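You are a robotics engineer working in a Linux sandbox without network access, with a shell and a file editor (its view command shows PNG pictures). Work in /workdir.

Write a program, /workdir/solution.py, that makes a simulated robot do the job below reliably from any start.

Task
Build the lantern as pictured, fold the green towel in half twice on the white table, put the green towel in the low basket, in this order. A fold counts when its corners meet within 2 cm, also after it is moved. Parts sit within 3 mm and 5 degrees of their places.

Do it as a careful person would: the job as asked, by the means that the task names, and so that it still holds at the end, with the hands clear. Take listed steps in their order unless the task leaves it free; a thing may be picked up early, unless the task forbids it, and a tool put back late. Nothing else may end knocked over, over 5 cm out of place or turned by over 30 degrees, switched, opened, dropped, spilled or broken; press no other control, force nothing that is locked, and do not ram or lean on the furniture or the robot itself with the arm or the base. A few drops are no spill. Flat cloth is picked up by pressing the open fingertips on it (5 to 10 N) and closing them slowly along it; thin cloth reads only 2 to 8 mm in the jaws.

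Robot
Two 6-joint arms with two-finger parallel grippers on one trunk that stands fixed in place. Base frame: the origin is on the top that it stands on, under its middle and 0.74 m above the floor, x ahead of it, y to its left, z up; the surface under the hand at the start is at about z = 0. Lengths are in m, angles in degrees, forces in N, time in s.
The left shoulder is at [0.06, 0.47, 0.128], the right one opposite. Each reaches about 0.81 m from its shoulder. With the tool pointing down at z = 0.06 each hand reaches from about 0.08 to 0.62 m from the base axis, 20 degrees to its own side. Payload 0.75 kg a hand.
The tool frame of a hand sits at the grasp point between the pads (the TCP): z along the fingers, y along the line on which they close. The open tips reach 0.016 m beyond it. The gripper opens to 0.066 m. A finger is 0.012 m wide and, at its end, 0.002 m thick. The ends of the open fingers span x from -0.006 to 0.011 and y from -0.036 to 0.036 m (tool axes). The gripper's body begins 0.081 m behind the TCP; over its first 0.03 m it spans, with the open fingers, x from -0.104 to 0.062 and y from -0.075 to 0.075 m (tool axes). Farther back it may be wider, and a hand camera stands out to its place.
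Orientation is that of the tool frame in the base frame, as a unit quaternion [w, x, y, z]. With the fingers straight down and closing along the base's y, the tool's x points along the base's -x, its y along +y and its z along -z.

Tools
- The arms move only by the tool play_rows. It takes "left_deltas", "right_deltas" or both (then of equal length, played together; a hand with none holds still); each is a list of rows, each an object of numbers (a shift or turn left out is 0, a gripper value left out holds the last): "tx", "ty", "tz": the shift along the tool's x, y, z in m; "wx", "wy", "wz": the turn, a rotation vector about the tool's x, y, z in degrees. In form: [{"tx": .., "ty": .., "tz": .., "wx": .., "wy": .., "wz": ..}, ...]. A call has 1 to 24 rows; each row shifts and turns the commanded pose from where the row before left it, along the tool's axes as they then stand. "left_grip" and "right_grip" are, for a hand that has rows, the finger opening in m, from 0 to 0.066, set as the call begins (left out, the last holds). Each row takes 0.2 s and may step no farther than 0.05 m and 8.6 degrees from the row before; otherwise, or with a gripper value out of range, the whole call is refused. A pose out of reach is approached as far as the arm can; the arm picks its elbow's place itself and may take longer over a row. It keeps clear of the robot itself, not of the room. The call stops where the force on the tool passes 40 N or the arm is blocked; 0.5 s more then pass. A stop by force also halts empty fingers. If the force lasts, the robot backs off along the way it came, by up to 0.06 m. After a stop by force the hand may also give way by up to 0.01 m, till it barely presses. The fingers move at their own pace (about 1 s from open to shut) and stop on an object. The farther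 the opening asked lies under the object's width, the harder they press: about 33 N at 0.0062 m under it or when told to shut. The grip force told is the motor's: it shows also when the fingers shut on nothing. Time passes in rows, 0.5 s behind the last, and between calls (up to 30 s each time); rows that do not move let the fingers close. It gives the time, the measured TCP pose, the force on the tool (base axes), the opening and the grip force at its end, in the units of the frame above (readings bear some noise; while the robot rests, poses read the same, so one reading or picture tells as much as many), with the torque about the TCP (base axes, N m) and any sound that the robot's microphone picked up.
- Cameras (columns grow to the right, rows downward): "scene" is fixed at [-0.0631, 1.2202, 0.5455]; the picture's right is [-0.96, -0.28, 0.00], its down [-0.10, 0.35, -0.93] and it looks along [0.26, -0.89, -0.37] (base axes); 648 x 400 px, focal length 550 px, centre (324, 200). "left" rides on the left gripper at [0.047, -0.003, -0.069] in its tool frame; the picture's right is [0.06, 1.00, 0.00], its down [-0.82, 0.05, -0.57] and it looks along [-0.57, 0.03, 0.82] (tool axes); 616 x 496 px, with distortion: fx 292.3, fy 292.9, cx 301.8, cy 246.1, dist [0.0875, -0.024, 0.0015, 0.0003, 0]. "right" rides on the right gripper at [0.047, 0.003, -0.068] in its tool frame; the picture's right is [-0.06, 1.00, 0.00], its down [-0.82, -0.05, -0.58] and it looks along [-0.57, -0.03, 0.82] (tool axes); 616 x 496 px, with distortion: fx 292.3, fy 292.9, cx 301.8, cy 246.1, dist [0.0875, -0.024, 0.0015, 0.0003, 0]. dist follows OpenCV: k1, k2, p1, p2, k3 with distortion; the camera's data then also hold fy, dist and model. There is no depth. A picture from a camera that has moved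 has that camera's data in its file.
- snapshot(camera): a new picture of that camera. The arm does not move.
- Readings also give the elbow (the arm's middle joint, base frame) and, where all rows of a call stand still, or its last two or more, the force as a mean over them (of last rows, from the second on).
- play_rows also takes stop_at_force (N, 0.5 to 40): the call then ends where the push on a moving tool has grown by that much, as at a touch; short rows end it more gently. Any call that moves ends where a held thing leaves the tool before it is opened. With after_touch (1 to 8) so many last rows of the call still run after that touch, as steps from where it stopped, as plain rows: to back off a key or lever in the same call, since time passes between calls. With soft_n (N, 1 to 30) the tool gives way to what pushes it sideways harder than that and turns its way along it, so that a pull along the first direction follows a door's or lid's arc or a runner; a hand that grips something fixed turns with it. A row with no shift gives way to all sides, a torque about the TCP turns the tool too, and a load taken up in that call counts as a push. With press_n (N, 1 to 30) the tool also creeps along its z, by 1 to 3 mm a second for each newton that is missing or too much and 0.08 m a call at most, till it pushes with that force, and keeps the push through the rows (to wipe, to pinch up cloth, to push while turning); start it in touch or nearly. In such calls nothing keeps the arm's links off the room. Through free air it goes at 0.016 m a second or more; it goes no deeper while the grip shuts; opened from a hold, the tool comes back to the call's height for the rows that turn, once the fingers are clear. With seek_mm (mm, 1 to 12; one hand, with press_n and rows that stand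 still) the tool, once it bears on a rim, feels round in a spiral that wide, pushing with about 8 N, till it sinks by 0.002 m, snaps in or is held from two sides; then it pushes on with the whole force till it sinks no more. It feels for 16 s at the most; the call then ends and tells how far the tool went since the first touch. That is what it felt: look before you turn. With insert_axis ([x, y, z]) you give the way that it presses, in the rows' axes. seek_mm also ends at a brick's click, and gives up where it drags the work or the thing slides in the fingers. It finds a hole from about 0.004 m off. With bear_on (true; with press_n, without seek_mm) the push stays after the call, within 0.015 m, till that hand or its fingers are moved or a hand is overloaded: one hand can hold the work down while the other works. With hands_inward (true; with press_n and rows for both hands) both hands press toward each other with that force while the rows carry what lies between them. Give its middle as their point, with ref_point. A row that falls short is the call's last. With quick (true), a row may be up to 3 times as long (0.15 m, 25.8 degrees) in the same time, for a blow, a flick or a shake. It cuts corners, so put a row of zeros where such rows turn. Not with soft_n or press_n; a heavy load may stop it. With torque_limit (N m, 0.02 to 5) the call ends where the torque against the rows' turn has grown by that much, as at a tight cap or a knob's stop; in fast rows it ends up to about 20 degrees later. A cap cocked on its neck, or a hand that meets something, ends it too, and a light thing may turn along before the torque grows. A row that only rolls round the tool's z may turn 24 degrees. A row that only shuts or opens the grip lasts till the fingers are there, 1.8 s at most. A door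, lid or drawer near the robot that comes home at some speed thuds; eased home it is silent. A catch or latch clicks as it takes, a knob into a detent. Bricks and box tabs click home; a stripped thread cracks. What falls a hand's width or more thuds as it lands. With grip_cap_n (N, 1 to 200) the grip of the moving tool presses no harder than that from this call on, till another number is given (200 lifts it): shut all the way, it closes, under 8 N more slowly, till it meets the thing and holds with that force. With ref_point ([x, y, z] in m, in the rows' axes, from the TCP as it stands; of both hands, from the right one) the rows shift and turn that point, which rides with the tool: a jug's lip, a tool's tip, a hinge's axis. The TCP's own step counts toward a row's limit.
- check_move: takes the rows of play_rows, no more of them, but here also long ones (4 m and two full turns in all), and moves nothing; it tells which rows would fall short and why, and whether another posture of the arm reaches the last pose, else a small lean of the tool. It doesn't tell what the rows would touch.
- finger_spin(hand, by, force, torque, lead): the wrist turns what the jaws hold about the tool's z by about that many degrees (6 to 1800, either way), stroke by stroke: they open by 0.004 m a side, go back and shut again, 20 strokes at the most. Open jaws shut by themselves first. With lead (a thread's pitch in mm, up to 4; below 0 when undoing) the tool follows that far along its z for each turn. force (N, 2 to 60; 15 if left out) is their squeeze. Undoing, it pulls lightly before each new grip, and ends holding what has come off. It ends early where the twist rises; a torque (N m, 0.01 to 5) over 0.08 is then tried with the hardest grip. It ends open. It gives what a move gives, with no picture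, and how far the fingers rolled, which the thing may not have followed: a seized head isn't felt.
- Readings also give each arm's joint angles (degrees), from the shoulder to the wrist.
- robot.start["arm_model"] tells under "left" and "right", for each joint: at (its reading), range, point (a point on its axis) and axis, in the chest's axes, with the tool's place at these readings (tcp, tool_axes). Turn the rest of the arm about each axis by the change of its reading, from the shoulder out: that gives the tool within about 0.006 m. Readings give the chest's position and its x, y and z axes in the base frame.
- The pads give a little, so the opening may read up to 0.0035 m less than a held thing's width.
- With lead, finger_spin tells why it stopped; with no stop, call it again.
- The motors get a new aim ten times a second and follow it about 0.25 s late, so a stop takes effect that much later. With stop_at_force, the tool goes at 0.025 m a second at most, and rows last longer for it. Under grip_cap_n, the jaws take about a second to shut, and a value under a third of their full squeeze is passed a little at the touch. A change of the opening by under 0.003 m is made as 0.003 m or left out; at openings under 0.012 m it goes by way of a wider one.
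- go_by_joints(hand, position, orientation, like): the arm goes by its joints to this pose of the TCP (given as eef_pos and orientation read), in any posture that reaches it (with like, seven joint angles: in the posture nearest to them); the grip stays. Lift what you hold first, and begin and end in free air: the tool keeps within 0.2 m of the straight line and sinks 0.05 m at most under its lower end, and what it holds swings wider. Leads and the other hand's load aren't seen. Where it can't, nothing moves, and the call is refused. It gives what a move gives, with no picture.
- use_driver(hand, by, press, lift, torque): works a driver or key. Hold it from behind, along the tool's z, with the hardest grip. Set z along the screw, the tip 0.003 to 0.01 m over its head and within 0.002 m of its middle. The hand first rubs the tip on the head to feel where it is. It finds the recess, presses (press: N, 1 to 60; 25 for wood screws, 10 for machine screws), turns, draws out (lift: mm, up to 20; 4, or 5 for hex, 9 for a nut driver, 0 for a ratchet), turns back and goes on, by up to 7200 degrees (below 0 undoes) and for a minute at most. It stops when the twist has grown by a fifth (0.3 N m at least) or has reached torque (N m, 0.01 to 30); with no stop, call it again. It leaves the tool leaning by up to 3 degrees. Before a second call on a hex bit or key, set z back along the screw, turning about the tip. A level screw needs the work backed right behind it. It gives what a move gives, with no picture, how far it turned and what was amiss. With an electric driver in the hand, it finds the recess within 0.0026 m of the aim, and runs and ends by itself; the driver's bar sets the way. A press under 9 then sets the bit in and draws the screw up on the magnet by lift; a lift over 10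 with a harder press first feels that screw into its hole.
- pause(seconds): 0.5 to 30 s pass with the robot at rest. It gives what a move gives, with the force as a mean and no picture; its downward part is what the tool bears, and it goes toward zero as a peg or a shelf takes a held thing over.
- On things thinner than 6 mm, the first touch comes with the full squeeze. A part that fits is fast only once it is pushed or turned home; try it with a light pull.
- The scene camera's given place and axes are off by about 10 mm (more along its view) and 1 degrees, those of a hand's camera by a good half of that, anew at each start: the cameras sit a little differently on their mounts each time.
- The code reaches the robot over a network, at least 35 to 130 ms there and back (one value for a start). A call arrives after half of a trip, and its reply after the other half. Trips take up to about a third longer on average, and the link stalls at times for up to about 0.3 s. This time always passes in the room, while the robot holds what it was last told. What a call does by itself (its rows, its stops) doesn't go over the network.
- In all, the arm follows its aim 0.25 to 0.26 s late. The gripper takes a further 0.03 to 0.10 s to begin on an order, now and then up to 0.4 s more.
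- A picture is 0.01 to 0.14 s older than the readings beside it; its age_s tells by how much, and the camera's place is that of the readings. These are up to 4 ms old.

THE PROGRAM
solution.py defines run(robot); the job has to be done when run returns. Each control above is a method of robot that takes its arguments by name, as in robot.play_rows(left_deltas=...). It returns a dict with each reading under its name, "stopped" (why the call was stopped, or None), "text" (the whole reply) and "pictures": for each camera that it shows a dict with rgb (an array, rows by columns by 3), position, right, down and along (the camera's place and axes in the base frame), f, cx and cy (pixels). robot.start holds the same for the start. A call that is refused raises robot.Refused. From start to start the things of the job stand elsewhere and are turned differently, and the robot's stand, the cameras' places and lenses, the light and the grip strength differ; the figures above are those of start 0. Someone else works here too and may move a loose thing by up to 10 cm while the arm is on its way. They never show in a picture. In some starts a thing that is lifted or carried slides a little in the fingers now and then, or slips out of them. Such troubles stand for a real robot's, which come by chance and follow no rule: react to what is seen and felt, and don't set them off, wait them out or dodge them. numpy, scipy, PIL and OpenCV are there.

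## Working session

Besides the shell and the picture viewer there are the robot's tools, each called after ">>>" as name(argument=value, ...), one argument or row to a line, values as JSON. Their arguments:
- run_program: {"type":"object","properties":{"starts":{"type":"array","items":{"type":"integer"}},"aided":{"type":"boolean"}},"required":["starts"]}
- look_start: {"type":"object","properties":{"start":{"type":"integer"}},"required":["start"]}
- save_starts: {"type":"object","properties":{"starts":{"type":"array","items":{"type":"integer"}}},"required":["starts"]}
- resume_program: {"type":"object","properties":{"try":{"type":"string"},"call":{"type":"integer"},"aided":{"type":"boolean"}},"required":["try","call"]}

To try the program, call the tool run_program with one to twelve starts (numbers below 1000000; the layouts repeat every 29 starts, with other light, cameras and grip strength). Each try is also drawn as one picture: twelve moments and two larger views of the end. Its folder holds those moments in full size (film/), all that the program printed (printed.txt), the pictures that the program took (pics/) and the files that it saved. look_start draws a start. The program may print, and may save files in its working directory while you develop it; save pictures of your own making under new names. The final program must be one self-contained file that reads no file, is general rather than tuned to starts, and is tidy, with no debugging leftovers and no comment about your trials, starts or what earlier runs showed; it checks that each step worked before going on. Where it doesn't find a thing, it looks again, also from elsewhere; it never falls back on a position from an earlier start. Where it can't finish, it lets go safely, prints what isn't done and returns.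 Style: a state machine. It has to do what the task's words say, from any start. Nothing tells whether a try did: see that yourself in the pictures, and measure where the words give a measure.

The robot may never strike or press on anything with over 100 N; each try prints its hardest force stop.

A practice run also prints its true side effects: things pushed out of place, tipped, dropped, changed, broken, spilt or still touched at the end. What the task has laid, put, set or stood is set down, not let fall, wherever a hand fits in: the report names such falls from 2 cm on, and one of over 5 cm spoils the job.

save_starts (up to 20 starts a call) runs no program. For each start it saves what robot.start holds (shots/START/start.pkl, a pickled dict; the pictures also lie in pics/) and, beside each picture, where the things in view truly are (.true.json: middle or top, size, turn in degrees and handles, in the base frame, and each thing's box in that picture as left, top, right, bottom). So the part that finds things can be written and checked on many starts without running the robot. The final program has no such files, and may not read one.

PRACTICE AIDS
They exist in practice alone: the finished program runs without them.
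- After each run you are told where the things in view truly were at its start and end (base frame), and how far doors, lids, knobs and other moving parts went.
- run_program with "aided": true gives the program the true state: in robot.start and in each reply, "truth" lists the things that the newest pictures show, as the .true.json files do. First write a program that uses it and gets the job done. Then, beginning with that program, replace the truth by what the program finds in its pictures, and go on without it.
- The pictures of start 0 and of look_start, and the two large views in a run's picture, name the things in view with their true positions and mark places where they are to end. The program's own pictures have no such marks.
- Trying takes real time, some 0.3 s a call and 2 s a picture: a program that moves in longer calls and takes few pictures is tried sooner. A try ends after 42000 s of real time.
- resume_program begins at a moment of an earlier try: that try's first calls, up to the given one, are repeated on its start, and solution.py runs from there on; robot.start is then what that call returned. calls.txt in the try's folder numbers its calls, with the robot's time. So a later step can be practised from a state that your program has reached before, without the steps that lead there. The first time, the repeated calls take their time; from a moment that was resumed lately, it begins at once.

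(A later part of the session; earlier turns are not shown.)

```bash
cd /workdir && cat src/90_job.py && cat dev/xb.py
```

```text
# ---------------------------------------------------------------- the job

class Job:
    """The state machine. Each state does one step and names the next; trouble leads to its fallback state."""

    FALLBACK = {"survey": "survey", "place_foot": "put_back", "pick_part": "put_back", "fit_part": "put_back",
                "check_part": "put_back", "put_back": "put_back", "find_basket": "find_basket", "finish": None}
    PATIENCE = 10                          # setbacks allowed for one part or one fold

    def __init__(self, robot):
        self.rig = Rig(robot)
        self.lantern, self.towel = Lantern(self.rig), None
        self.state, self.setbacks, self.attempts = "survey", 0, 0
        self.parts = list(PARTS)           # still to be put in place
        self.carried = False               # whether the part in turn has been over the lantern

    def step(self):
        try:
            self.state = getattr(self, self.state)()
        except (Trouble, self.rig.robot.Refused) as trouble:
            print(f"{self.state}: {trouble}")
            note("TROUBLE", trouble)
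            self.setbacks += 4 if self.state == "survey" else 1
            self.state = self.FALLBACK.get(self.state, "let_go") if self.setbacks <= self.PATIENCE else None

    def park(self, arm, bearing, reach=0.24):
        arm.travel(Pose(at_height(arm.shoulder + direction(bearing) * reach, 0.24), hand_axes(bearing)), 0.2, OPEN)

    def survey(self):
        self.park(self.rig.right, 40)
        self.lantern.survey()
        self.park(self.rig.left, 0)
        self.lantern.calibrate_other_arm(self.rig.right)
        self.park(self.rig.right, 40)
        return "place_foot"

    def next_part(self):
        self.parts.pop(0)
        self.setbacks, self.carried = 0, False
        return "pick_part" if self.parts else "find_basket"

    def place_foot(self):
        site = self.lantern.site()
        if length((site - self.lantern.places[FOOT])[:2]) > 0.01:
            self.lantern.pick(FOOT)
            self.lantern.set_down(FOOT, site)
            if not self.lantern.find_foot(self.rig.left.look(), 0.006):
                raise Trouble("the foot does not stand where it was set down")
        return self.next_part()

    def pick_part(self):
        self.lantern.pick(self.parts[0])
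        return "fit_part"

    def fit_part(self):
        self.carried = True
        self.lantern.fit(self.parts[0])
        return "check_part"

    def check_part(self):
        self.carried = False
        if not self.lantern.is_seated(self.parts[0]):
            raise Trouble(f"the {self.parts[0].name} does not sit in its place")
        self.lantern.accept(self.parts[0])
        return self.next_part()

    def put_back(self):
        fallen = self.carried and not self.lantern.is_holding()
        self.lantern.put_back(self.parts[0])
        self.carried = fallen
        if self.lantern.foot_lost:
            self.lantern.look_for(FOOT)
        if self.parts[0] is FOOT:
            return "place_foot"
        return "check_part" if fallen else "pick_part"

    def find_basket(self):
        self.towel = self.towel or Towel(self.rig, self.lantern.places[FOOT])
        self.towel.find_basket()
        return "look_at_towel"

    def look_at_towel(self):
        towel, folds = self.towel, self.towel.folds
        towel.look_over()
        if towel.folds > folds:
            self.setbacks = self.attempts = 0
        if towel.folds == 0 and towel.wrong_corner():
            return "turn_corner"
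        if towel.out_of_place():
            return "slide_towel"
        return ("fold_once", "fold_twice", "pick_up_towel")[towel.folds]

    def attempt(self):
        self.attempts += 1
        if self.attempts > self.PATIENCE:
            self.setbacks = self.PATIENCE
            raise Trouble("the towel does not do as it should")

    def turn_corner(self):
        self.attempt()
        self.towel.turn_corner()
        return "look_at_towel"

    def slide_towel(self):
        self.attempt()
        self.towel.slide()
        return "look_at_towel"

    def fold_once(self):
        self.attempt()
        self.towel.fold_once()
        return "check_half"

    def check_half(self):
        self.towel.check_half()
        return "look_at_towel"

    def fold_twice(self):
        self.attempt()
        self.towel.fold_twice()
        return "check_quarter"

    def check_quarter(self):
        self.towel.hands.park(self.rig.right)
        self.towel.misfit(self.rig.left, self.towel.goals[self.rig.left], 4)
        return "look_at_towel"

    def pick_up_towel(self):
        self.attempt()
        self.towel.pick_up()
        return "lay_in_basket"

    def lay_in_basket(self):
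        self.towel.lay_in()
        return "check_basket"

    def check_basket(self):
        self.towel.hands.look_at(self.towel.hands.basket.middle - [0.08, 0, 0])
        return None

    def let_go(self):
        self.towel.hands.let_go()
        return "look_at_towel"


def run(robot):
    job = Job(robot)
    while job.state:
        job.step()
def mark(job,tag):
    n=job.rig.robot.n; Pick(open('ck%03d.pkl'%n,'wb')).dump(job); note('== mark',tag,n)
def unfold(job,i):
    T=job.towel; c=T.spread.corners[i]; T.wrong_corner=lambda:(T.right if i<2 else T.left,T.spread.flap(c),c.tip)
    T.turn_corner(); del T.wrong_corner; tr(job,''); T.look_over()
def slide_to(job,x,y,tol=0.012):
    T=job.towel
    for k in range(3):
        S=T.spread; place=np.array([x,y,0])
        if length(place-S.middle)<tol and abs(S.turn)<8: break
        T.place=lambda:(place,0.0 if T.folds==0 else -S.turn); T.slide(); del T.place; T.look_over()
    tr(job,'')
def leaned(inward,lean,yaw): return turned(direction(inward-90)*lean)@hand_axes(yaw)
def pinch(job,jobs,layers,opening,margin=0.005,press=0.003,lean=None):
    """jobs: arm -> (corner, inward, side offset along the edge, yaw); gives arm -> (edge point, a)"""
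    H=job.towel.hands; got={}
    lean=np.degrees(np.arctan2(layers*0.0035,opening)) if lean is None else lean
    for arm,(corner,inward,aside,yaw) in jobs.items():
        R=leaned(inward,lean,yaw); u=direction(inward); v=direction(inward+90)
        H.reach(arm,tips_at(at_height(corner.tip,0.08)+v*np.clip(aside,-0.025,0.025)+u*0.01,R))
        view=arm.look(); corner=find_corner(view,Corner(at_height(corner.tip,level(1)),corner.inward),0.035,False)
        edge=at_height(corner.tip,0)+v*aside
        rim=Pose(edge,about_z(inward)).inward(np.pad(Spread([view],level(1)).rim,((0,0),(0,1))))
        near=rim[(np.abs(rim[:,1])<0.008)&(np.abs(rim[:,0])<0.02),0]; off=near.mean()-0.001 if len(near) else 0.0
        edge=edge+u*off; grip=edge+u*(opening/2-margin)
        h=H.touch(arm,grip+UP*layers*0.002,R,opening)
        arm.move(tips_at(at_height(grip,h-press),R),step=0.002,free=False)
        a=(arm.tips-edge)@u+opening/2; got[arm]=(corner,a,(arm.tips-corner.tip)@v)
        note('pinch',arm.side,'off',off/MM,'touch',h/MM,'a',a/MM,'side',got[arm][2]/MM,arm.force)
    job.rig.play({arm:[None]*5 for arm in jobs},{arm:0 for arm in jobs},free=False)
    note('shut',*[arm.opening/MM for arm in jobs]); tr(job,'')
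    return got
def lay(job,got,goals,inward,yaws,W,under,bias=0.0,lean=35,low=0.02,wide=0.0,look=True):
    H=job.towel.hands; u=direction(inward); v=direction(inward+90); arms=list(got)
    def at(arm,z,l): return (at_height(goals[arm].tip,0)+v*(got[arm][2]-np.sign(got[arm][2])*wide)-u*(got[arm][1]+z+bias)+UP*(z+under),leaned(inward,-l,yaws[arm]))
    top={a:W/2-got[a][1] for a in arms}
    H.carry({a:[(at_height(a.tips,0.025)+u*0.015,a.target.R,3),(at(a,top[a],0)[0]-u*0.01,leaned(inward,12,yaws[a]),int(W/0.035))] for a in arms},1,free=True); tr(job,'')
    for a in arms if look else []:
        g=find_corner(a.look(),goals[a],0.04,False); note('goal',a.side,g and (g.tip-goals[a].tip)[:2]/MM); goals[a]=g or goals[a]
    H.carry({a:[(*at(a,top[a],-10),2),(*at(a,0.05,lean*0.6),int(W/0.035)),(*at(a,low,lean),5)] for a in arms},0); tr(job,'')
    for a in arms: a.look()
    job.rig.play({a:[None]*3 for a in arms},{a:0.03 for a in arms},free=False)
    job.rig.play({a:track(a,[(a.target.outward(TIPS)+u*0.04+UP*0.035,a.target.R,5)]) for a in arms},{}); tr(job,'')
    for a in arms: a.look()
def fold1(job,opening=0.045,**k):
    T=job.towel; L,R=T.left,T.right; S=T.spread; c=S.corners; inward=S.turn+180; yaws={L:S.turn-90,R:S.turn+90}
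    got=pinch(job,{R:(c[1],inward,-0.018,yaws[R]),L:(c[2],inward,0.018,yaws[L])},1,opening)
    goals={R:c[0],L:c[3]}
    for a in goals: goals[a].tip=goals[a].tip-direction(inward)*opening/3
    lay(job,got,goals,inward,yaws,S.depth,0.008,**k)
def prepare(job,x=0.325,y=0.06):
    T=job.towel; job.state=None
    for i in (3,1):
        if T.spread.flap(T.spread.corners[i]): unfold(job,i)
    slide_to(job,x,y); mark(job,'open')

def fold2(job,opening=0.055,aside=0.06,**k):
    T=job.towel; L,R=T.left,T.right; S=T.spread; c=S.corners; inward=S.turn-90; yaws={L:S.turn}
    T.hands.park(R)
    got=pinch(job,{L:(c[3],inward,aside,yaws[L])},2,opening)
    goals={L:Corner(c[0].tip-direction(inward)*opening/3,c[0].inward)}
    lay(job,got,goals,inward,yaws,S.width,0.014,**k)
def grab(job,lean,opening,aside,margin=0.005,press=0.003,stages=(0,),down=0.0):
    T=job.towel; H=T.hands; a=T.right; S=T.spread; inward=S.turn+90; yaw=S.turn; corner=S.corners[0]
    R=leaned(inward,lean,yaw); u=direction(inward); v=direction(yaw)
    H.park(T.left); H.reach(a,tips_at(at_height(corner.tip,0.085)+v*0.02+u*0.01,R))
    view=a.look(); corner=find_corner(view,Corner(at_height(corner.tip,level(2)),corner.inward),0.035,False)
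    edge=at_height(corner.tip,0)+v*aside
    rim=Pose(edge,about_z(inward)).inward(np.pad(Spread([view],level(2)).rim,((0,0),(0,1))))
    off=rim[(np.abs(rim[:,1])<0.008)&(np.abs(rim[:,0])<0.025),0].min()
    s,c=np.sin(np.radians(lean)),np.cos(np.radians(lean))
    grip=edge+u*(off+opening/2*c-margin)+UP*opening/2*s
    h=H.touch(a,grip+UP*0.004,R,opening)
    a.move(tips_at(at_height(grip,h-press),R),step=0.002,free=False); note('grab off',off/MM,'outer z',(a.tips[2]-opening/2*s)/MM,a.force)
    last=opening
    for w in stages:
        n=max(2,int((last-w)/0.013)); p=a.target
        a.play([a.needs(p.shifted(-UP*down*(last-w)/2*s*(i+1)/n)) for i in range(n)],w,free=False); last=w
        note('w',a.opening/MM,'outer z',(a.tips[2]-a.opening/2*s)/MM,a.force); a.look()
    tr(job,''); return grip,u,R
def updown(job,grip,u,R,z=0.03):
    T=job.towel; H=T.hands; a=T.right
    H.carry({a:[(at_height(grip,0.08)+u*0.03,R,6)]},0,free=True); a.look(); note('w',a.opening/MM); tr(job,'')
    H.carry({a:[(at_height(grip,z),R,6)]},0)
    a.hold_still(3,grip=0.05); a.move(a.target.shifted(UP*0.05-u*0.03),step=0.012); a.look(); tr(job,''); T.look_over()
```

```bash
cd /workdir && cat src/60_cloth.py src/20_camera.py && cat dev/note.py dev/hooks.py
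```

```text
# ---------------------------------------------------------------- finding the towel and the basket

LAYER = 0.005                              # what each layer of the towel adds to its height


def level(layers):
    """Height of the uppermost of so many layers."""
    return layers * LAYER - 0.002


def cloth_from_above(view, chart, z):
    """On a chart: how much each place looks like the towel, its brightness, and where the view shows it."""
    light, valid = view.from_above(chart, z)
    light = light * view.white / view.white[1] / view.arm.tint + 0.002
    green = np.log(light[..., 1] / light[..., 0]) + 0.5 * np.log(light[..., 1] / light[..., 2])
    return np.float32(np.clip((green - 0.15) / 0.25, 0, 1)), np.float32(np.log(light[..., 1] + 0.01)), np.float32(valid)


def slid(image, cells):
    """The image as it is so many cells farther on."""
    return cv2.warpAffine(image, np.float32([[1, 0, -cells[1]], [0, 1, -cells[0]]]), image.shape[::-1])


def line_mean(image, along, start, end):
    """The mean of an image along a line from each of its cells."""
    half = int(max(abs(start), abs(end))) + 1
    kernel = np.zeros((2 * half + 1, 2 * half + 1), np.float32)
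    np.add.at(kernel, tuple(np.int32(np.round(half + np.outer(along[:2], np.linspace(start, end, 200))))), 1 / 200)
    return cv2.filter2D(image, -1, kernel, borderType=cv2.BORDER_CONSTANT)


class Corner:
    """A corner of the cloth, with the heading from its tip into the cloth."""

    def __init__(self, tip, inward, score=0.0):
        self.tip, self.inward, self.score = np.array(tip, float), inward, score

    def inset(self, depth):
        return self.tip + direction(self.inward) * depth


def find_corner(view, guess, slack, uppermost=True, side_length=0.06):
    """The corner near a guess: that of the uppermost layer, whose edges cast thin shadows, or that of the outline."""
    step = MM if slack < 0.05 else 2 * MM
    chart = Chart(guess.tip - slack - side_length - 0.02, guess.tip + slack + side_length + 0.02, step)
    green, bright, valid = cloth_from_above(view, chart, guess.tip[2])
    scores, headings = [], []
    for side in (1, -1):
        angles, rays = guess.inward + side * 45 + np.arange(-24, 25, 3), []
        for angle in angles:
            along, out = direction(angle), direction(angle + side * 90) * MM / step
            greens, brights = (line_mean(image, along, -0.004 / step, 0.004 / step) for image in (green, bright))
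            inside, outside = slid(greens, -2.5 * out), slid(greens, 2.5 * out)
            edge = inside - outside
            if uppermost:
                shadow = slid(brights, 2 * out)
                depth = np.minimum(slid(brights, -2 * out), slid(brights, 11 * out) + 0.02) - shadow
                edge = 0.6 * edge + inside * outside * depth / (np.abs(depth) + 0.08)
            shown = np.float32(slid(valid, -6 * out) + slid(valid, 11 * out) > 1.99)
            total, count = (line_mean(np.float32(image), along, 0.003 / step, side_length / step) for image in (edge * shown, shown))
            rays.append(total / (count + 0.15) * 1.15 - 0.003 * abs(angle - angles.mean()))
        scores.append(np.max(rays, axis=0))
        headings.append(angles[np.argmax(rays, axis=0)])
    away = np.linalg.norm(chart.points(guess.tip[2]) - guess.tip, axis=2) / slack
    merit = np.where((away < 1) & (valid > 0), scores[0] + scores[1] + 0.5 * np.minimum(*scores) - 0.15 * away, -1)
    cell = np.unravel_index(merit.argmax(), merit.shape)
    score = min(scores[0][cell], scores[1][cell])
    note("corner", chart.place(cell) / MM, headings[0][cell], headings[1][cell], "%.2f %.2f" % (scores[0][cell], scores[1][cell]))
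    if merit[cell] < 0 or score < 0.38:
        return None
    return Corner(at_height(chart.place(cell), guess.tip[2]), (headings[0][cell] + headings[1][cell]) / 2, score)


class Spread:
    """The towel's outline in some views, and the four-sided figure that it fills or would fill if it lay open."""

    def __init__(self, views, z):
        self.chart = chart = Chart((0.0, -0.62), (0.72, 0.62), 0.002)
        seen, green = np.zeros((2, *chart.shape))
        for view in views:
            cloth, _, valid = cloth_from_above(view, chart, z)
            weight = valid * (view.camera.p[2] / np.sum((chart.points() - view.camera.p) ** 2, axis=2)) ** 2
            seen, green = seen + weight, green + weight * cloth
        mask = cv2.morphologyEx(np.uint8(green > 0.5 * seen), cv2.MORPH_OPEN, disc(2))
        count, labels, stats, _ = cv2.connectedComponentsWithStats(mask)
        areas = np.r_[0, stats[1:, cv2.CC_STAT_AREA]] * chart.step ** 2
        self.mask, self.area, self.z = np.uint8(labels == areas.argmax()), areas.max(), z
        cells = max(cv2.findContours(self.mask, cv2.RETR_EXTERNAL, cv2.CHAIN_APPROX_NONE)[0], key=len)[:, 0, ::-1]
        self.rim = chart.place(cells)
        self.unseen = self.rim[cv2.erode(np.uint8(seen > 0), disc(3))[tuple(cells.T)] == 0]

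    def measure(self):
        """Finds the corners, the middle, the heading of the sides that run away from the robot, and the size."""
        self.corners = self.four_sides(self.z)
        for corner in self.corners:
            outermost = self.rim[(self.rim @ direction(corner.inward)[:2]).argmin()]
            if self.flap(corner) is None and length(outermost - corner.tip[:2]) < 0.035:
                corner.tip = at_height(outermost, self.z) - direction(corner.inward) * 0.003
        a, b, c, d = (at_height(corner.tip, 0) for corner in self.corners)
        self.middle, self.turn = (a + b + c + d) / 4, heading(b + c - a - d + np.cross(c + d - a - b, UP))
        self.depth, self.width = length(b + c - a - d) / 2, length(c + d - a - b) / 2
        return self

    def leading_spot(self, way, margin):
        """The place on the towel that lies foremost when it slides this way, a margin inside its rim."""
        inside = cv2.distanceTransform(self.mask, cv2.DIST_L2, 5) * self.chart.step
        spots = self.middle + unit(way) * np.arange(0, 0.3, 0.005)[:, None]
        return spots[np.flatnonzero(np.r_[True, self.chart.lookup(inside, spots)[1:] >= margin]).max()]

    def four_sides(self, z):
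        """The corners in turn: near right, far right, far left, near left."""
        tangents = np.roll(self.rim, -6, 0) - np.roll(self.rim, 6, 0)
        facing = np.degrees(np.arctan2(tangents[:, 1], tangents[:, 0])) - 90
        turn = max(range(-44, 46), key=lambda t: np.exp(-(((facing - t + 45) % 90 - 45) / 8) ** 2).sum() * (1 - abs(t) / 200))
        sides = []
        for nominal in turn + np.array([180, 270, 0, 90]):
            lines = []
            for angle in nominal + np.arange(-18, 19):
                normal = direction(angle)[:2]
                offsets = self.rim[np.abs(wrapped(facing - angle)) < 25] @ normal
                support = (np.abs(offsets - offsets[:, None]) < 0.003).sum(1)
                lines += [(support.max(), angle, offsets[support == support.max()].mean())] if len(offsets) else []
            if not lines:
                raise Trouble("the towel's outline has no four sides")
            sides.append(max(lines)[1:])
        return [Corner(at_height(np.linalg.solve([direction(a)[:2], direction(b)[:2]], [s, t]), z), a + wrapped(b - a) / 2 + 180)
                for (a, s), (b, t) in zip(sides, sides[1:] + sides[:1])]

    def flap(self, corner):
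        """Where a corner should lie that has been turned over onto the towel; None if it lies out flat."""
        nearest = self.rim[np.linalg.norm(self.rim - corner.tip[:2], axis=1).argmin()]
        if length(nearest - corner.tip[:2]) < 0.025:
            return None
        crease = self.rim[np.linalg.norm(self.rim - nearest, axis=1) < 0.7 * length(nearest - corner.tip[:2])]
        normal = at_height(np.linalg.svd(crease - crease.mean(0), full_matrices=False)[2][1], 0)
        depth = (at_height(crease.mean(0), 0) - corner.tip) @ normal
        tip = corner.tip + normal * 2 * depth
        return Corner(at_height(tip, level(2)), 2 * heading(normal) + 180 - corner.inward)


class Basket:
    """The low wire basket: the middle of its floor and the heading of its long sides."""

    LENGTH, WIDTH, HEIGHT = 0.368, 0.188, 0.068    # of its rim
    FLOOR = 0.005

    def __init__(self, middle, turn):
        self.frame, self.middle, self.turn = Pose(middle, about_z(turn)), middle, turn

    def clearance(self, points):
        beyond = np.abs(self.frame.inward(points)) - [self.LENGTH / 2, self.WIDTH / 2, self.HEIGHT]
        return np.where(beyond.max(1) > 0, np.linalg.norm(np.maximum(beyond, 0), axis=1), beyond.max(1)).min()


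def find_basket(views, near, sides_needed, turns=np.arange(-90, 90, 1.5)):
    """The basket near a place, by the dark wire of its rim; None unless so many of its sides show."""
    chart = Chart(near - 0.42, near + 0.42, 0.003)
    wire, seen = np.zeros((2, *chart.shape), np.float32)
    for view in views:
        light, valid = view.from_above(chart, Basket.HEIGHT)
        bright = np.log(light[..., 1] + 0.02)
        valid = cv2.erode(np.uint8(valid), disc(2))
        wire += valid * np.clip(cv2.morphologyEx(bright, cv2.MORPH_BLACKHAT, disc(3)), 0, 1.2) * np.clip(1.5 - 5 * light[..., 1], 0, 1)
        seen += valid
    shown = np.float32(seen > 0)
    wire = blurred(wire / np.maximum(seen, 1), 0.6)
    best = (0.0, None, None)
    for turn in turns:
        sides = []
        for angle, long, apart in ((turn, Basket.LENGTH, Basket.WIDTH), (turn + 90, Basket.WIDTH, Basket.LENGTH)):
            half, out = (long / 2 - 0.015) / chart.step, direction(angle + 90) / chart.step
            total, count = (line_mean(image, direction(angle), -half, half) for image in (wire, shown))
            line = total / (count + 0.1)
            sides += [slid(line, out * way * apart / 2) - 0.5 * slid(line, out * way * (apart / 2 + 0.009)) for way in (1, -1)]
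        merit = np.mean(sides, axis=0) + np.sort(sides, axis=0)[-sides_needed]
        if merit.max() > best[0]:
            cell = np.unravel_index(merit.argmax(), merit.shape)
            best = (merit.max(), Basket(at_height(chart.place(cell), 0), turn), sorted(side[cell] for side in sides))
    note("basket", best[1] and best[1].middle / MM, best[1] and best[1].turn, np.array(best[2] or [0]) * 100)
    return best[1] if best[1] and best[2][-sides_needed] > 0.3 else None

# ---------------------------------------------------------------- pictures

def sample(image, pixels):
    pixels = np.asarray(pixels, np.float32)
    if pixels.ndim == 2:
        return sample(image, pixels[:, None])[:, 0]
    return cv2.remap(image, pixels[..., 0], pixels[..., 1], cv2.INTER_LINEAR, borderMode=cv2.BORDER_REPLICATE)


def blurred(image, sigma):
    return cv2.GaussianBlur(image, (0, 0), sigma)


def disc(radius):
    return cv2.getStructuringElement(cv2.MORPH_ELLIPSE, (2 * radius + 1, 2 * radius + 1))


def find_steps(image, pixels, normals, mix, reach):
    """The clearest rise of a mix of colours along each normal: its place, and its slope against the darker side."""
    steps = np.arange(-reach - 2.5, reach + 2.51, 0.5)
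    profile = (sample(image, pixels[:, None] + normals[:, None] * steps[:, None]) * mix[..., None, :]).sum(2)
    rise = profile[:, 5:-3] - profile[:, 3:-5]
    before, peak, after = rise[:, :-2], rise[:, 1:-1], rise[:, 2:]
    darker = np.minimum(np.abs(profile[:, :-10]), np.abs(profile[:, 10:]))
    contrast = peak / (darker + 0.02) * ((peak >= before) & (peak >= after))
    offset = steps[5:-5] + 0.25 * (before - after) / np.minimum(before - 2 * peak + after, -1e-9)
    best = np.arange(len(pixels)), contrast.argmax(1)
    return pixels + normals * np.clip(offset[best], -reach, reach)[:, None], contrast[best]


# Outline of a finger as its camera sees it (mm, tool frame, y from the pad outward):
# the far edge, the end and the near edge.
FINGER_EDGES = np.array([[[-20.56, 4.87, -33.32], [-1.90, -0.36, 16.0]],
                         [[-1.48, -0.14, 16.0], [6.24, -0.10, 16.0]],
                         [[7.20, 4.14, 13.89], [16.44, 20.54, -28.34]]])


def finger_points(points, side, opening):
    return (np.asarray(points) * MM + [0, opening / 2, 0]) * [1, side, 1]


class View:
    """A picture of a hand camera, with the readings that tell where it was taken from."""

    def __init__(self, picture, arm):
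        self.arm, self.joints, self.opening = arm, arm.joints, arm.opening
        self.focal = np.array([picture["f"], picture["fy"]])
        self.centre = np.array([picture["cx"], picture["cy"]]) - 0.5
        self.lens = np.array(picture["dist"], float)
        self.light = blurred((picture["rgb"].astype(np.float32) / 255) ** 2.2, 0.7)
        self.height, self.width = self.light.shape[:2]
        self.white = np.median(self.light[self.light[..., 1] >= np.percentile(self.light[..., 1], 85)], axis=0)
        self.light /= self.white
        coolness = np.clip(blurred((self.light[..., 2] + 0.03) / (self.light[..., 0] + 0.03), 0.7), 0.6, 1.05) ** 3
        self.channels = np.dstack([self.light, coolness])
        self.place()

    def place(self):
        """Takes the camera's pose and the fingers' outline from the arm's present calibration."""
        self.tool = self.arm.true_pose(self.joints)
        self.camera = self.tool * self.arm.mount
        far, end, near = FINGER_EDGES
        outline = np.array([far[0] + (far[0] - far[1]) * 0.6, far[1], near[0] + [-1, -4.5, 3], near[1],
                            near[1] + [4, 15, -6], near[1] + [4, 70, -6], [-20, 70, -50]])
        outline = np.vstack([np.linspace(a, b, 8) for a, b in zip(outline, np.roll(outline, -1, 0))])
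        fingers = np.zeros((self.height, self.width), np.uint8)
        for side in (1, -1):
            points = self.arm.mount.inward(finger_points(outline, side, self.opening))
            cv2.fillPoly(fingers, [np.int32(self.pixels(points))], 1)
        self.clear = 1 - cv2.dilate(fingers, disc(5)).astype(np.float32)
        self.clear[:3] = self.clear[-3:] = self.clear[:, :3] = self.clear[:, -3:] = 0

    def pixels(self, points):
        """Pixels of points in the camera's frame."""
        depth = np.maximum(points[..., 2], 1e-3)
        x, y = np.clip(points[..., 0] / depth, -4, 4), np.clip(points[..., 1] / depth, -4, 4)
        k1, k2, p1, p2, k3 = self.lens
        r2 = np.minimum(x * x + y * y, 2.2)
        gain = 1 + r2 * (k1 + r2 * (k2 + r2 * k3))
        bent = [x * gain + 2 * p1 * x * y + p2 * (r2 + 2 * x * x), y * gain + p1 * (r2 + 2 * y * y) + 2 * p2 * x * y]
        return np.stack(bent, -1) * self.focal + self.centre

    def project(self, points):
        return self.pixels(self.camera.inward(points))

    def shows(self, pixels):
        return sample(self.clear, pixels) > 0.99

    def from_above(self, chart, z=0.0):
        """The picture laid on the level z as a chart, and where that is valid."""
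        pixels = self.project(chart.points(z))
        return sample(self.light, pixels), self.shows(pixels)


class Chart:
    """A grid on the table; rows run along x, columns along y."""

    def __init__(self, low, high, step):
        self.low, self.step = np.array(low[:2], float), step
        self.shape = tuple(np.ceil((np.array(high[:2]) - self.low) / step).astype(int))

    def points(self, z=0.0):
        xy = self.place(np.moveaxis(np.indices(self.shape), 0, -1))
        return np.dstack([xy, np.full(self.shape, z)])

    def place(self, cells):
        return self.low + np.asarray(cells) * self.step

    def cell(self, points):
        return (np.asarray(points)[..., :2] - self.low) / self.step

    def lookup(self, image, points):
        return sample(image.astype(np.float32), self.cell(points)[..., ::-1])


def find_mount(views, nominal):
    """Where the camera sits on the hand, from the outline of the open fingers."""
    view = views[0]
    image = np.mean([v.light for v in views], axis=0)

    def outline(start):
        shares = [np.linspace(start, 0.94, 24), np.linspace(0.25, 0.75, 6), np.linspace(0.06, 1 - start, 24)]
        points = np.vstack([a + (b - a) * s[:, None] for (a, b), s in zip(FINGER_EDGES, shares)])
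        ahead = points + np.vstack([np.tile(unit(b - a), (len(s), 1)) for (a, b), s in zip(FINGER_EDGES, shares)])
        both = [np.vstack([finger_points(p, side, view.opening) for side in (1, -1)]) for p in (points, ahead)]
        return both[0], both[1], np.repeat([1, -1], len(points))[:, None]

    def mount(error):
        return Pose(nominal.p + error[:3] * MM, turned(error[3:]) @ nominal.R)

    def drawn(error, points, ahead, sides):
        pixels = view.pixels(mount(error).inward(points))
        along = unit(view.pixels(mount(error).inward(ahead)) - pixels)
        return pixels, along[:, ::-1] * [1, -1] * sides

    shifts = np.mgrid[-22:23:2, -16:17:2, -22:23:2].reshape(3, -1).T
    tips = outline(0.45)
    normals = drawn(np.zeros(6), *tips)[1]
    pixels = view.pixels(nominal.inward(tips[0][None] - shifts[:, None] * MM))
    bright = blurred(np.clip(image[..., 1] / 0.25, 0, 1), 2.5)
    score = (sample(bright, pixels + 5 * normals) - sample(bright, pixels - 5 * normals)).mean(1)
    error = np.r_[shifts[score.argmax()], 0.0, 0.0, 0.0]
    for start, reach in ((0.45, 9), (0.25, 6), (0.06, 4), (0.06, 2)):
        edges = outline(start)
        pixels, normals = drawn(error, *edges)
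        found, contrast = find_steps(image, pixels, normals, np.full(3, 1 / 3), reach)
        good = (contrast > 0.4) & (found > 3).all(1) & (found < [view.width - 4, view.height - 4]).all(1)

        def misfit(e):
            gaps = ((drawn(e, *edges)[0] - found) * normals).sum(1)
            return np.r_[gaps[good] / 0.6, e[:3] / 8, e[3:] / 0.7]

        fit = least_squares(misfit, error, loss="cauchy")
        error = fit.x
    if (np.abs(fit.fun[:-6]) < 1).sum() < 55:
        raise Trouble("the fingers do not stand out in the pictures")
    return mount(error)


import time, pickle, os
np.set_printoptions(precision=1,suppress=True,linewidth=200)
START=int(os.getcwd().split('start')[-1]) if 'start' in os.getcwd() else -1
LOG=[]
def note(*a):
    print(*['[%.2f %.2f]'%(x.match,x.extent) if isinstance(x,Sighting) else '%.1f'%x if isinstance(x,float) else x for x in a],file=open('notes.txt','a'))
_look=Arm.look
def look(self):
    r=self.rig.robot.snapshot(camera=self.side); p=r['pictures'][self.side]
    LOG.append(dict(side=self.side,pic=p,joints=self.joints,opening=self.opening,errors=self.errors.copy(),mount=(self.mount.p,self.mount.R),truth=r.get('truth')))
    pickle.dump(LOG[-1],open('v%03d.pkl'%(len(LOG)-1),'wb')); note('#',len(LOG)-1)
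    return View(p,self)
Arm.look=look

import io
class Counted:
    def __init__(s,r,n): s.r=r; s.n=n; s.start=r.start; s.Refused=r.Refused
    def __getattr__(s,k):
        f=getattr(s.r,k)
        def g(**kw):
            s.n+=1; out=f(**kw)
            if out.get('stopped'): note('STOPPED',s.n,out['stopped'])
            return out
        return g
class Pick(pickle.Pickler):
    def persistent_id(s,o):
        if isinstance(o,Counted): return ('robot',)
        if isinstance(o,Shape): return ('shape',o.name)
        if isinstance(o,View): return ('none',)
        if isinstance(o,type) and globals().get(o.__name__) is o: return ('class',o.__name__)
class Unpick(pickle.Unpickler):
    def persistent_load(s,p):
        return {'robot':lambda:s.robot,'shape':lambda:globals()[p[1].upper()],'none':lambda:None,'class':lambda:globals()[p[1]]}[p[0]]()
BAIL=2; RESUME=None; UNTIL=None; PATCH=lambda job:None
def tr(job,tag):
    if not job.rig.robot.start.get('truth'): return
    r=job.rig.robot.r.snapshot(camera='scene'); job.rig.robot.n+=1
    t=[x for x in r.get('truth') or [] if x['name']=='green towel']
    if not t: return
    t=t[0]; c=np.array(t['own_corners']); f=lambda c:' '.join('%d,%d,%d'%tuple(np.round(p*1e3)) for p in c)
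    note('TRUTH',f(c),'| rel',' '.join('%d,%d'%tuple(np.round((p-c[2])[:2]*1e3)) for p in c[[0,1,3]]),'| out',f(np.array(t['corners'])),'top %d open %.2f'%(t['top_z']*1e3,t['lies_open']))
def tints(job,run):
    import glob
    fs=sorted(glob.glob('/workdir/runs/%s*/v0*.pkl'%run))[:30]; ds=[pickle.load(open(f,'rb')) for f in fs]
    for a in (job.rig.left,job.rig.right):
        vs=[View(d['pic'],a) for d in [d for d in ds if d['side']==a.side][:10]]; a.tint=np.median([v.white/v.white[1] for v in vs],axis=0)
def run(robot):
    if RESUME:
        import glob
        u=Unpick(open(glob.glob('/workdir/runs/%s*/ck%03d.pkl'%RESUME)[0],'rb')); u.robot=robot=Counted(robot,RESUME[1]); job=u.load()
    else:
        robot=Counted(robot,0); job=Job(robot)
    job.attempts=getattr(job,'attempts',0); PATCH(job); t0=time.time()
    while job.state and job.state!=UNTIL:
        Pick(open('ck%03d.pkl'%robot.n,'wb')).dump(job); note('==',job.state,'call',robot.n,'real',int(time.time()-t0))
        st=job.state; job.step()
        if job.towel and job.setbacks>=BAIL: break
        if st in ('turn_corner','slide_towel','fold_once','fold_twice','pick_up_towel','lay_in_basket','let_go','mend_half','mend_quarter') : tr(job,st)
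    Pick(open('ck%03d.pkl'%robot.n,'wb')).dump(job); note('== end',job.state,'call',robot.n,'real',int(time.time()-t0))
```

```bash
cd /workdir && cat src/40_parts.py
```

```text
# ---------------------------------------------------------------- finding the lantern's parts

class Shape:
    """A part as a solid of revolution. Walls and rims are (radius, height) in mm; a negative radius faces inward."""

    def __init__(self, name, colour, outer, rims, inner=((0, 0),), glossy=False):
        self.name, self.colour, self.rims, self.glossy = name, np.array(colour), np.array(rims) * MM, glossy
        outer, inner = np.array(outer) * MM, np.array(inner) * MM
        self.radius, self.height = outer.max(0)
        self.levels = np.unique(np.r_[np.arange(0, self.height, MM), outer[:, 1], inner[:, 1]])
        self.outer, self.inner = (np.interp(self.levels, wall[:, 1], wall[:, 0]) for wall in (outer, inner))

    def met_at(self, eye, points):
        """How far along the way from the eye to each point the solid is first met; infinite where it is not."""
        rays = points - eye
        share = (self.levels - eye[2]) / rays[:, 2:]
        radius = np.hypot(eye[0] + rays[:, :1] * share, eye[1] + rays[:, 1:2] * share)
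        return np.where((self.inner <= radius) & (radius <= self.outer) & (share > 0), share, np.inf).min(1)

    def silhouette(self, eye):
        """Points on the outline as seen from the eye, with the directions along it and away from the solid."""
        spokes = np.array([direction(angle) for angle in range(0, 360, 4)])
        points = [spokes * abs(radius) + UP * height for radius, height in self.rims]
        away = [spokes * np.sign(radius) for radius, _ in self.rims]
        along = [np.cross(UP, spokes)] * len(self.rims)
        if self.height > 2 * self.radius and length(eye[:2]) > self.radius:
            heights = np.arange(0.003, self.height - 0.002, 0.0025)[:, None]
            for side in (1, -1):
                spoke = direction(heading(eye) + side * np.degrees(np.arccos(self.radius / length(eye[:2]))))
                points.append(spoke * self.radius + UP * heights)
                away.append(spoke + 0 * heights)
                along.append(UP + 0 * heights)
        points, along, away = map(np.vstack, (points, along, away))
        free = np.isinf(self.met_at(eye, points + away * 0.0002))
        keep = free | (self is TEALIGHT)           # its wax also stands out against its own metal side
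        return points[keep], along[keep], away[keep], free[keep]


# Colours are red, green, blue and coolness; the last tells wax and bright brass from the white table.
TABLE_COLOUR, BROWN = np.array([0.85, 0.85, 0.85, 1.0]), (0.08, 0.04, 0.02, 0.3)
FOOT = Shape("foot", BROWN, [(44, 0), (44, 5.5), (30, 14), (30, 17), (37, 21), (37, 24), (27.6, 24.1), (27.6, 30)],
             [(44, 0), (44, 5.5), (37, 24), (27.6, 30)], [(0, 24), (23.2, 24.1)])
CUP = Shape("cup", (1.0, 0.55, 0.4, 0.22), [(22.5, 0), (22.5, 14)], [(22.5, 0), (22.5, 14)], [(0, 4), (19.7, 4.1)],
            glossy=True)
TEALIGHT = Shape("tealight", (1.0, 0.95, 0.85, 0.6), [(18.4, 0), (18.4, 16.6)], [(18.4, 16.6)])
GLASS = Shape("glass", (0.32, 0.12, 0.06, 0.3), [(31, 0), (31, 70)], [(31, 0), (31, 70)], glossy=True)
BAND = Shape("band", BROWN, [(35, 0), (35, 16)], [(35, 0), (35, 16), (-31.7, 0), (-31.7, 16)], [(31.7, 0)])
CROWN = Shape("crown", BROWN, [(27.3, 0), (27.3, 5.9), (32, 6), (32, 16.6), (21.5, 25)],
              [(27.3, 0), (32, 6), (32, 16.6), (21.5, 25)], [(13, 0)])
PARTS = (FOOT, CUP, TEALIGHT, GLASS, BAND, CROWN)


class Outline:
    """The edges that a part should show in a view, and the colour in which each stands out from what is behind it."""

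    def __init__(self, view, shape, pose, others, close=False):
        points, along, away, free = shape.silhouette(pose.inward(view.camera.p))
        behind, nearest = np.tile(TABLE_COLOUR, (len(points), 1)), np.full(len(points), np.inf)
        for other, place in others.items():
            met = other.met_at(place.inward(view.camera.p), place.inward(pose.outward(points + away * MM)))
            behind[met < nearest], nearest = other.colour, np.minimum(met, nearest)
        step = (behind - shape.colour) / (np.minimum(behind, shape.colour) + 0.06) * (free | np.isinf(nearest))[:, None]
        pixels, ahead, beside = (view.project(pose.outward(points + 0.0001 * shift)) for shift in (0, along, away))
        normals = unit(ahead - pixels)[:, ::-1] * [1, -1]
        normals *= np.sign(((beside - pixels) * normals).sum(1, keepdims=True))
        if close and shape is TEALIGHT:            # brightness gives a finer edge, but may rise or fall there
            outside, inside = (sample(view.light, pixels + side * 2.5 * normals)[:, 1] for side in (1, -1))
            clear = np.abs(outside - inside) > 0.12 * inside
            step[clear] = np.outer(np.sign(outside - inside), [0, 0.6, 0, 0])[clear]
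        strongest = np.eye(4)[np.abs(step).argmax(1)]
        keep = (nearest > 1) & (np.abs(step).max(1) > 0.3)
        self.whole = len(points)
        self.points, self.pixels, self.normals = points[keep], pixels[keep], normals[keep]
        self.mix, self.strength = (strongest * np.sign(step))[keep], np.abs(step).max(1)[keep]


class Sighting:
    """A part's outline fitted to a picture."""

    def __init__(self, view, shape, pose, match, extent):
        self.view, self.shape, self.pose = view, shape, pose
        self.match = match                 # share of the visible outline that lies on edges
        self.extent = extent               # share of the whole outline that does
        self.in_camera = view.camera.inverse() * pose


def best_shift(view, shape, guess, others, shifts, pitch):
    """The guess moved by that one of the shifts at which the outline matches the picture best."""
    outline = Outline(view, shape, guess, others)
    every = slice(None, None, len(outline.points) // 45 + 1)
    normals, mix = outline.normals[every], outline.mix[every]
    pixels = view.project(guess.outward(outline.points[every]) + shifts[:, None])
    reach = max(2.5, 0.8 * pitch * view.focal[0] / length(guess.p - view.camera.p))
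    outside, inside = ((sample(view.channels, pixels + side * reach * normals) * mix).sum(2) for side in (1, -1))
    step = np.log((np.abs(outside) + 0.04) / (np.abs(inside) + 0.04)) * mix.sum(1) / np.log1p(outline.strength[every])
    shown = view.shows(pixels)
    return guess.shifted(shifts[((np.clip(step, -0.7, 0.7) * shown).sum(1) / (shown.sum(1) + 6)).argmax()])


def search_near(view, shape, guess, others, slack):
    ray = guess.p - view.camera.p
    pixel = length(ray) / view.focal[0]
    across = unit(np.cross(ray, view.camera.R[:, 1]))
    aside = np.linspace(-slack, slack, min(2 * int(slack / pixel / 2.5) + 3, 41))
    deeper = np.linspace(-1.5 * slack, 1.5 * slack, 2 * int(slack / pixel * shape.radius / length(ray) / 2) + 3)
    grid = np.stack(np.meshgrid(aside, aside, deeper), -1).reshape(-1, 3)
    shifts = grid @ np.array([across, np.cross(across, unit(ray)), unit(ray)])
    return best_shift(view, shape, guess, others, shifts, aside[1] - aside[0])


def sight(view, shape, guess, others=None, slack=0.0, lean=0.3, least=0.6):
    """Fits a part near a guessed pose that may be off by `slack` and tilted by `lean`; None if it is not there."""
    others = others or {}
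    middle = view.camera.inward(guess.p)
    if middle[2] < 0.5 * length(middle) or len(Outline(view, shape, guess, others).points) < 14:
        return None
    start = pose = search_near(view, shape, guess, others, slack) if slack else guess
    prior, change = np.array([1 / 6, 1 / 6, 1 / 6, 1 / lean, 1 / lean]), np.zeros(5)

    def placed(change):
        return start * Pose.of(np.r_[change, 0])

    for reach in (6, 4, 2, 2):
        outline = Outline(view, shape, pose, others, close=reach == 2)
        if len(outline.points) < 14:
            return None
        found, contrast = find_steps(view.channels, outline.pixels, outline.normals, outline.mix, reach)
        found -= outline.normals * outline.mix[:, 3:]          # a colour spreads by about a pixel
        shown = view.shows(outline.pixels) & view.shows(found)
        good = shown & (contrast > (0.008 if shape.glossy else 0.04) * outline.strength)

        def gaps(change):
            return ((view.project(placed(change).outward(outline.points)) - found) * outline.normals).sum(1)

        misfit = gaps(change)
        slopes = np.stack([(gaps(change + 0.01 * axis) - misfit) / 0.01 for axis in np.eye(5)], 1)
        step = np.zeros(5)
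        for scale in (reach, reach / 2, reach / 3, reach / 4):
            weights = good / (1 + ((misfit + slopes @ step) / scale) ** 2)
            step = -np.linalg.solve(slopes.T * weights @ slopes + np.diag(prior ** 2),
                                    slopes.T @ (weights * misfit) + prior ** 2 * change)
        change = change + step
        pose = placed(change)
    hits = (good & (np.abs(gaps(change)) < 0.6 + 0.0003 * view.focal[0] / middle[2])).sum()
    if hits < 14 or hits < least * shown.sum():
        return None
    return Sighting(view, shape, pose, hits / shown.sum(), hits / outline.whole)


def is_warm(light):
    return light[..., 0] > 1.6 * light[..., 2] + 0.004


def colour_fits(sighting):
    """Whether the picture has the part's colour where the fitted part is, and not where it is open."""
    view, shape, pose = sighting.view, sighting.shape, sighting.pose
    points = np.array([direction(angle) * share * shape.radius + UP * shape.height * 0.8
                       for share in np.linspace(0.1, 0.95, 12) for angle in range(0, 360, 20)])
    pixels = view.project(pose.outward(points))
    shown = view.shows(pixels)
    solid = np.isfinite(shape.met_at(pose.inward(view.camera.p), points))[shown]
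    light = sample(view.light, pixels)[shown]
    if solid.sum() < 12:
        return False
    red, green, blue = np.median(light[solid], axis=0)
    if shape is TEALIGHT:
        return red > 0.2 and 0.55 * red < blue < red and np.std(light[:, 1]) < 0.3 * green
    if shape is GLASS:                     # much of it may only mirror the room
        return np.mean((light[:, 0] > 0.13) & (light[:, 0] > 2.5 * light[:, 1])) > 0.2
    if np.mean(is_warm(light) == solid) < 0.8:
        return False
    if shape is CUP:
        return green > 0.035 and green > 5 * blue and red < 2.7 * green
    return red < 0.17


def spot_parts(view, shapes, slack):
    """Sightings of these parts, standing anywhere on the table in the view."""
    chart = Chart(view.camera.p - 0.6, view.camera.p + 0.6, 0.003)
    image, valid = view.from_above(chart, 0.015)
    red, blue = image[..., 0], image[..., 2]
    warm = cv2.morphologyEx(np.uint8(is_warm(image) & valid), cv2.MORPH_CLOSE, disc(2))
    bright = blurred(red, 1.5)
    waxy = (blurred(blue, 1.0) < 0.88 * blurred(red, 1.0)) & (blue > 0.65 * red) & (blue > 0.25)
    pale = np.uint8((waxy | (bright > 1.08 * cv2.morphologyEx(bright, cv2.MORPH_OPEN, disc(11)) + 0.03) & (blue > 0.4)) & valid)
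    sightings = []
    for mask, kinds in ((warm, set(shapes) - {TEALIGHT}), (cv2.erode(pale, disc(3)), set(shapes) & {TEALIGHT})):
        for contour in cv2.findContours(mask, cv2.RETR_EXTERNAL, cv2.CHAIN_APPROX_NONE)[0]:
            (column, row), radius = cv2.minEnclosingCircle(contour)
            ray = at_height(chart.place([row, column]), 0.015) - view.camera.p
            found = []
            for shape in kinds:
                if (0.2 if shape is TEALIGHT else 0.6) < radius * chart.step / shape.radius < (3.2 if shape is GLASS else 1.8):
                    middle = view.camera.p + ray * (shape.height / 2 - view.camera.p[2]) / ray[2]
                    found.append(sight(view, shape, Pose(at_height(middle, 0)), slack=0.015 + 0.2 * slack, least=0.72))
            found = [s for s in found if s and s.extent > 0.45 and abs(s.pose.p[2]) < slack and colour_fits(s)]
            if found:
                sightings.append(max(found, key=lambda s: s.match + 0.2 * s.extent))
    return sightings


def agreed(sightings, within):
    """Of the sightings of each part, those that agree best on where it stands."""
    kept = []
    for shape in PARTS:
        own = [s for s in sightings if s.shape is shape]
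        groups = [[s for s in own if length(s.pose.p - middle.pose.p) < within] for middle in own]
        kept += max(groups, key=lambda group: sum(s.match * s.extent for s in group), default=[])
    return kept


def calibrate(arms, sightings, known):
    """Fits the arms' errors so that all sightings of a part meet on the table; gives the parts' places."""
    shapes = [shape for shape in PARTS if shape not in known and any(s.shape is shape for s in sightings)]
    views = list({id(s.view): s.view for s in sightings}.values())
    spread = np.tile([3, 3, 3, 3, 3, 3, 2, 2, 2, 0.3, 0.3, 0.3], len(arms))
    middles = np.array([s.in_camera.outward(UP * s.shape.height / 2) for s in sightings])
    ranges = np.linalg.norm(middles, axis=1)
    radii = np.array([s.shape.radius * s.view.focal[0] for s in sightings]) / ranges
    weights = np.array([min(1.0, s.extent + 0.1) ** 2 for s in sightings])[:, None]

    def unpack(values):
        errors = dict(zip(arms, values[:len(spread)].reshape(-1, 12)))
        places = values[len(spread):-1].reshape(-1, 2) * MM
        return errors, {**known, **{shape: at_height(xy, 0) for shape, xy in zip(shapes, places)}}

    def misfit(values):
        errors, places = unpack(values)
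        cameras = {id(v): v.arm.true_pose(v.joints, errors[v.arm]) * v.arm.mount for v in views}
        expected = np.array([cameras[id(s.view)].inward(places[s.shape] + UP * s.shape.height / 2) for s in sightings])
        aside = (unit(expected) - unit(middles)) / 0.003
        size = (np.log(np.linalg.norm(expected, axis=1) / ranges) * radii - values[-1]) / 0.4
        return np.r_[(np.c_[aside, size] * weights).ravel(), values[:len(spread)] / spread, values[-1] / 0.3]

    start = [np.median([s.pose.p[:2] for s in sightings if s.shape is shape], axis=0) / MM for shape in shapes]
    values = np.concatenate([arm.errors for arm in arms] + start + [[0.0]])
    for loss, scale in (("soft_l1", 3.0), ("cauchy", 2.0)):
        fit = least_squares(misfit, values, loss=loss, f_scale=scale, max_nfev=25)
        values = fit.x
    errors, places = unpack(values)
    for arm in arms:
        arm.errors = errors[arm]
    return places


def is_green(light):
    return (light[..., 1] > 1.22 * light[..., 0]) & (light[..., 1] > 1.08 * light[..., 2]) & (light[..., 1] > 0.04)


class Ground:
    """A map of the table round the parts: where it is bare, and where other things stand."""

    def __init__(self, views, parts, shoulder):
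        self.chart = chart = Chart((-0.1, -0.2), (0.8, 0.85), 0.005)
        points = chart.points()
        seen, bare, green = np.zeros((3, *chart.shape))
        for view in views:
            covered = np.zeros((view.height, view.width), np.uint8)
            for shape, place in parts.items():
                hull = [place + direction(angle) * (shape.radius + 0.012) + UP * height
                        for angle in range(0, 360, 20) for height in (0, shape.height)]
                if view.camera.inward(place)[2] > 0.1:
                    cv2.fillConvexPoly(covered, cv2.convexHull(np.int32(view.project(np.array(hull)))), 1)
            pixels = view.project(points)
            light = sample(view.light, pixels)
            valid = view.shows(pixels) & (sample(covered, pixels) == 0) & (np.linalg.norm(points - view.camera.p, axis=2) < 0.62)
            seen += valid
            bare += valid & (light.min(2) > 0.3) & (light.min(2) > 0.75 * light.max(2))
            green += valid & is_green(light)
        towel = cv2.morphologyEx(np.uint8(green > 0.5 * seen), cv2.MORPH_OPEN, disc(2))
        self.towel_side = points[towel > 0, 1].max(initial=chart.low[1])
        taken = (bare + green < 0.7 * seen) & (cv2.dilate(towel, disc(3)) == 0)
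        base = np.linalg.norm(points[..., :2] - shoulder[:2], axis=2) < 0.14
        taken = cv2.morphologyEx(np.uint8(taken & ~base), cv2.MORPH_OPEN, np.ones((2, 2)))
        self.room = (cv2.distanceTransform(1 - taken, cv2.DIST_L2, 5) - cv2.distanceTransform(taken, cv2.DIST_L2, 5)) * chart.step
        self.bare_room = cv2.distanceTransform(np.uint8((seen > 0) & (taken == 0) & ~base), cv2.DIST_L2, 5) * chart.step
```

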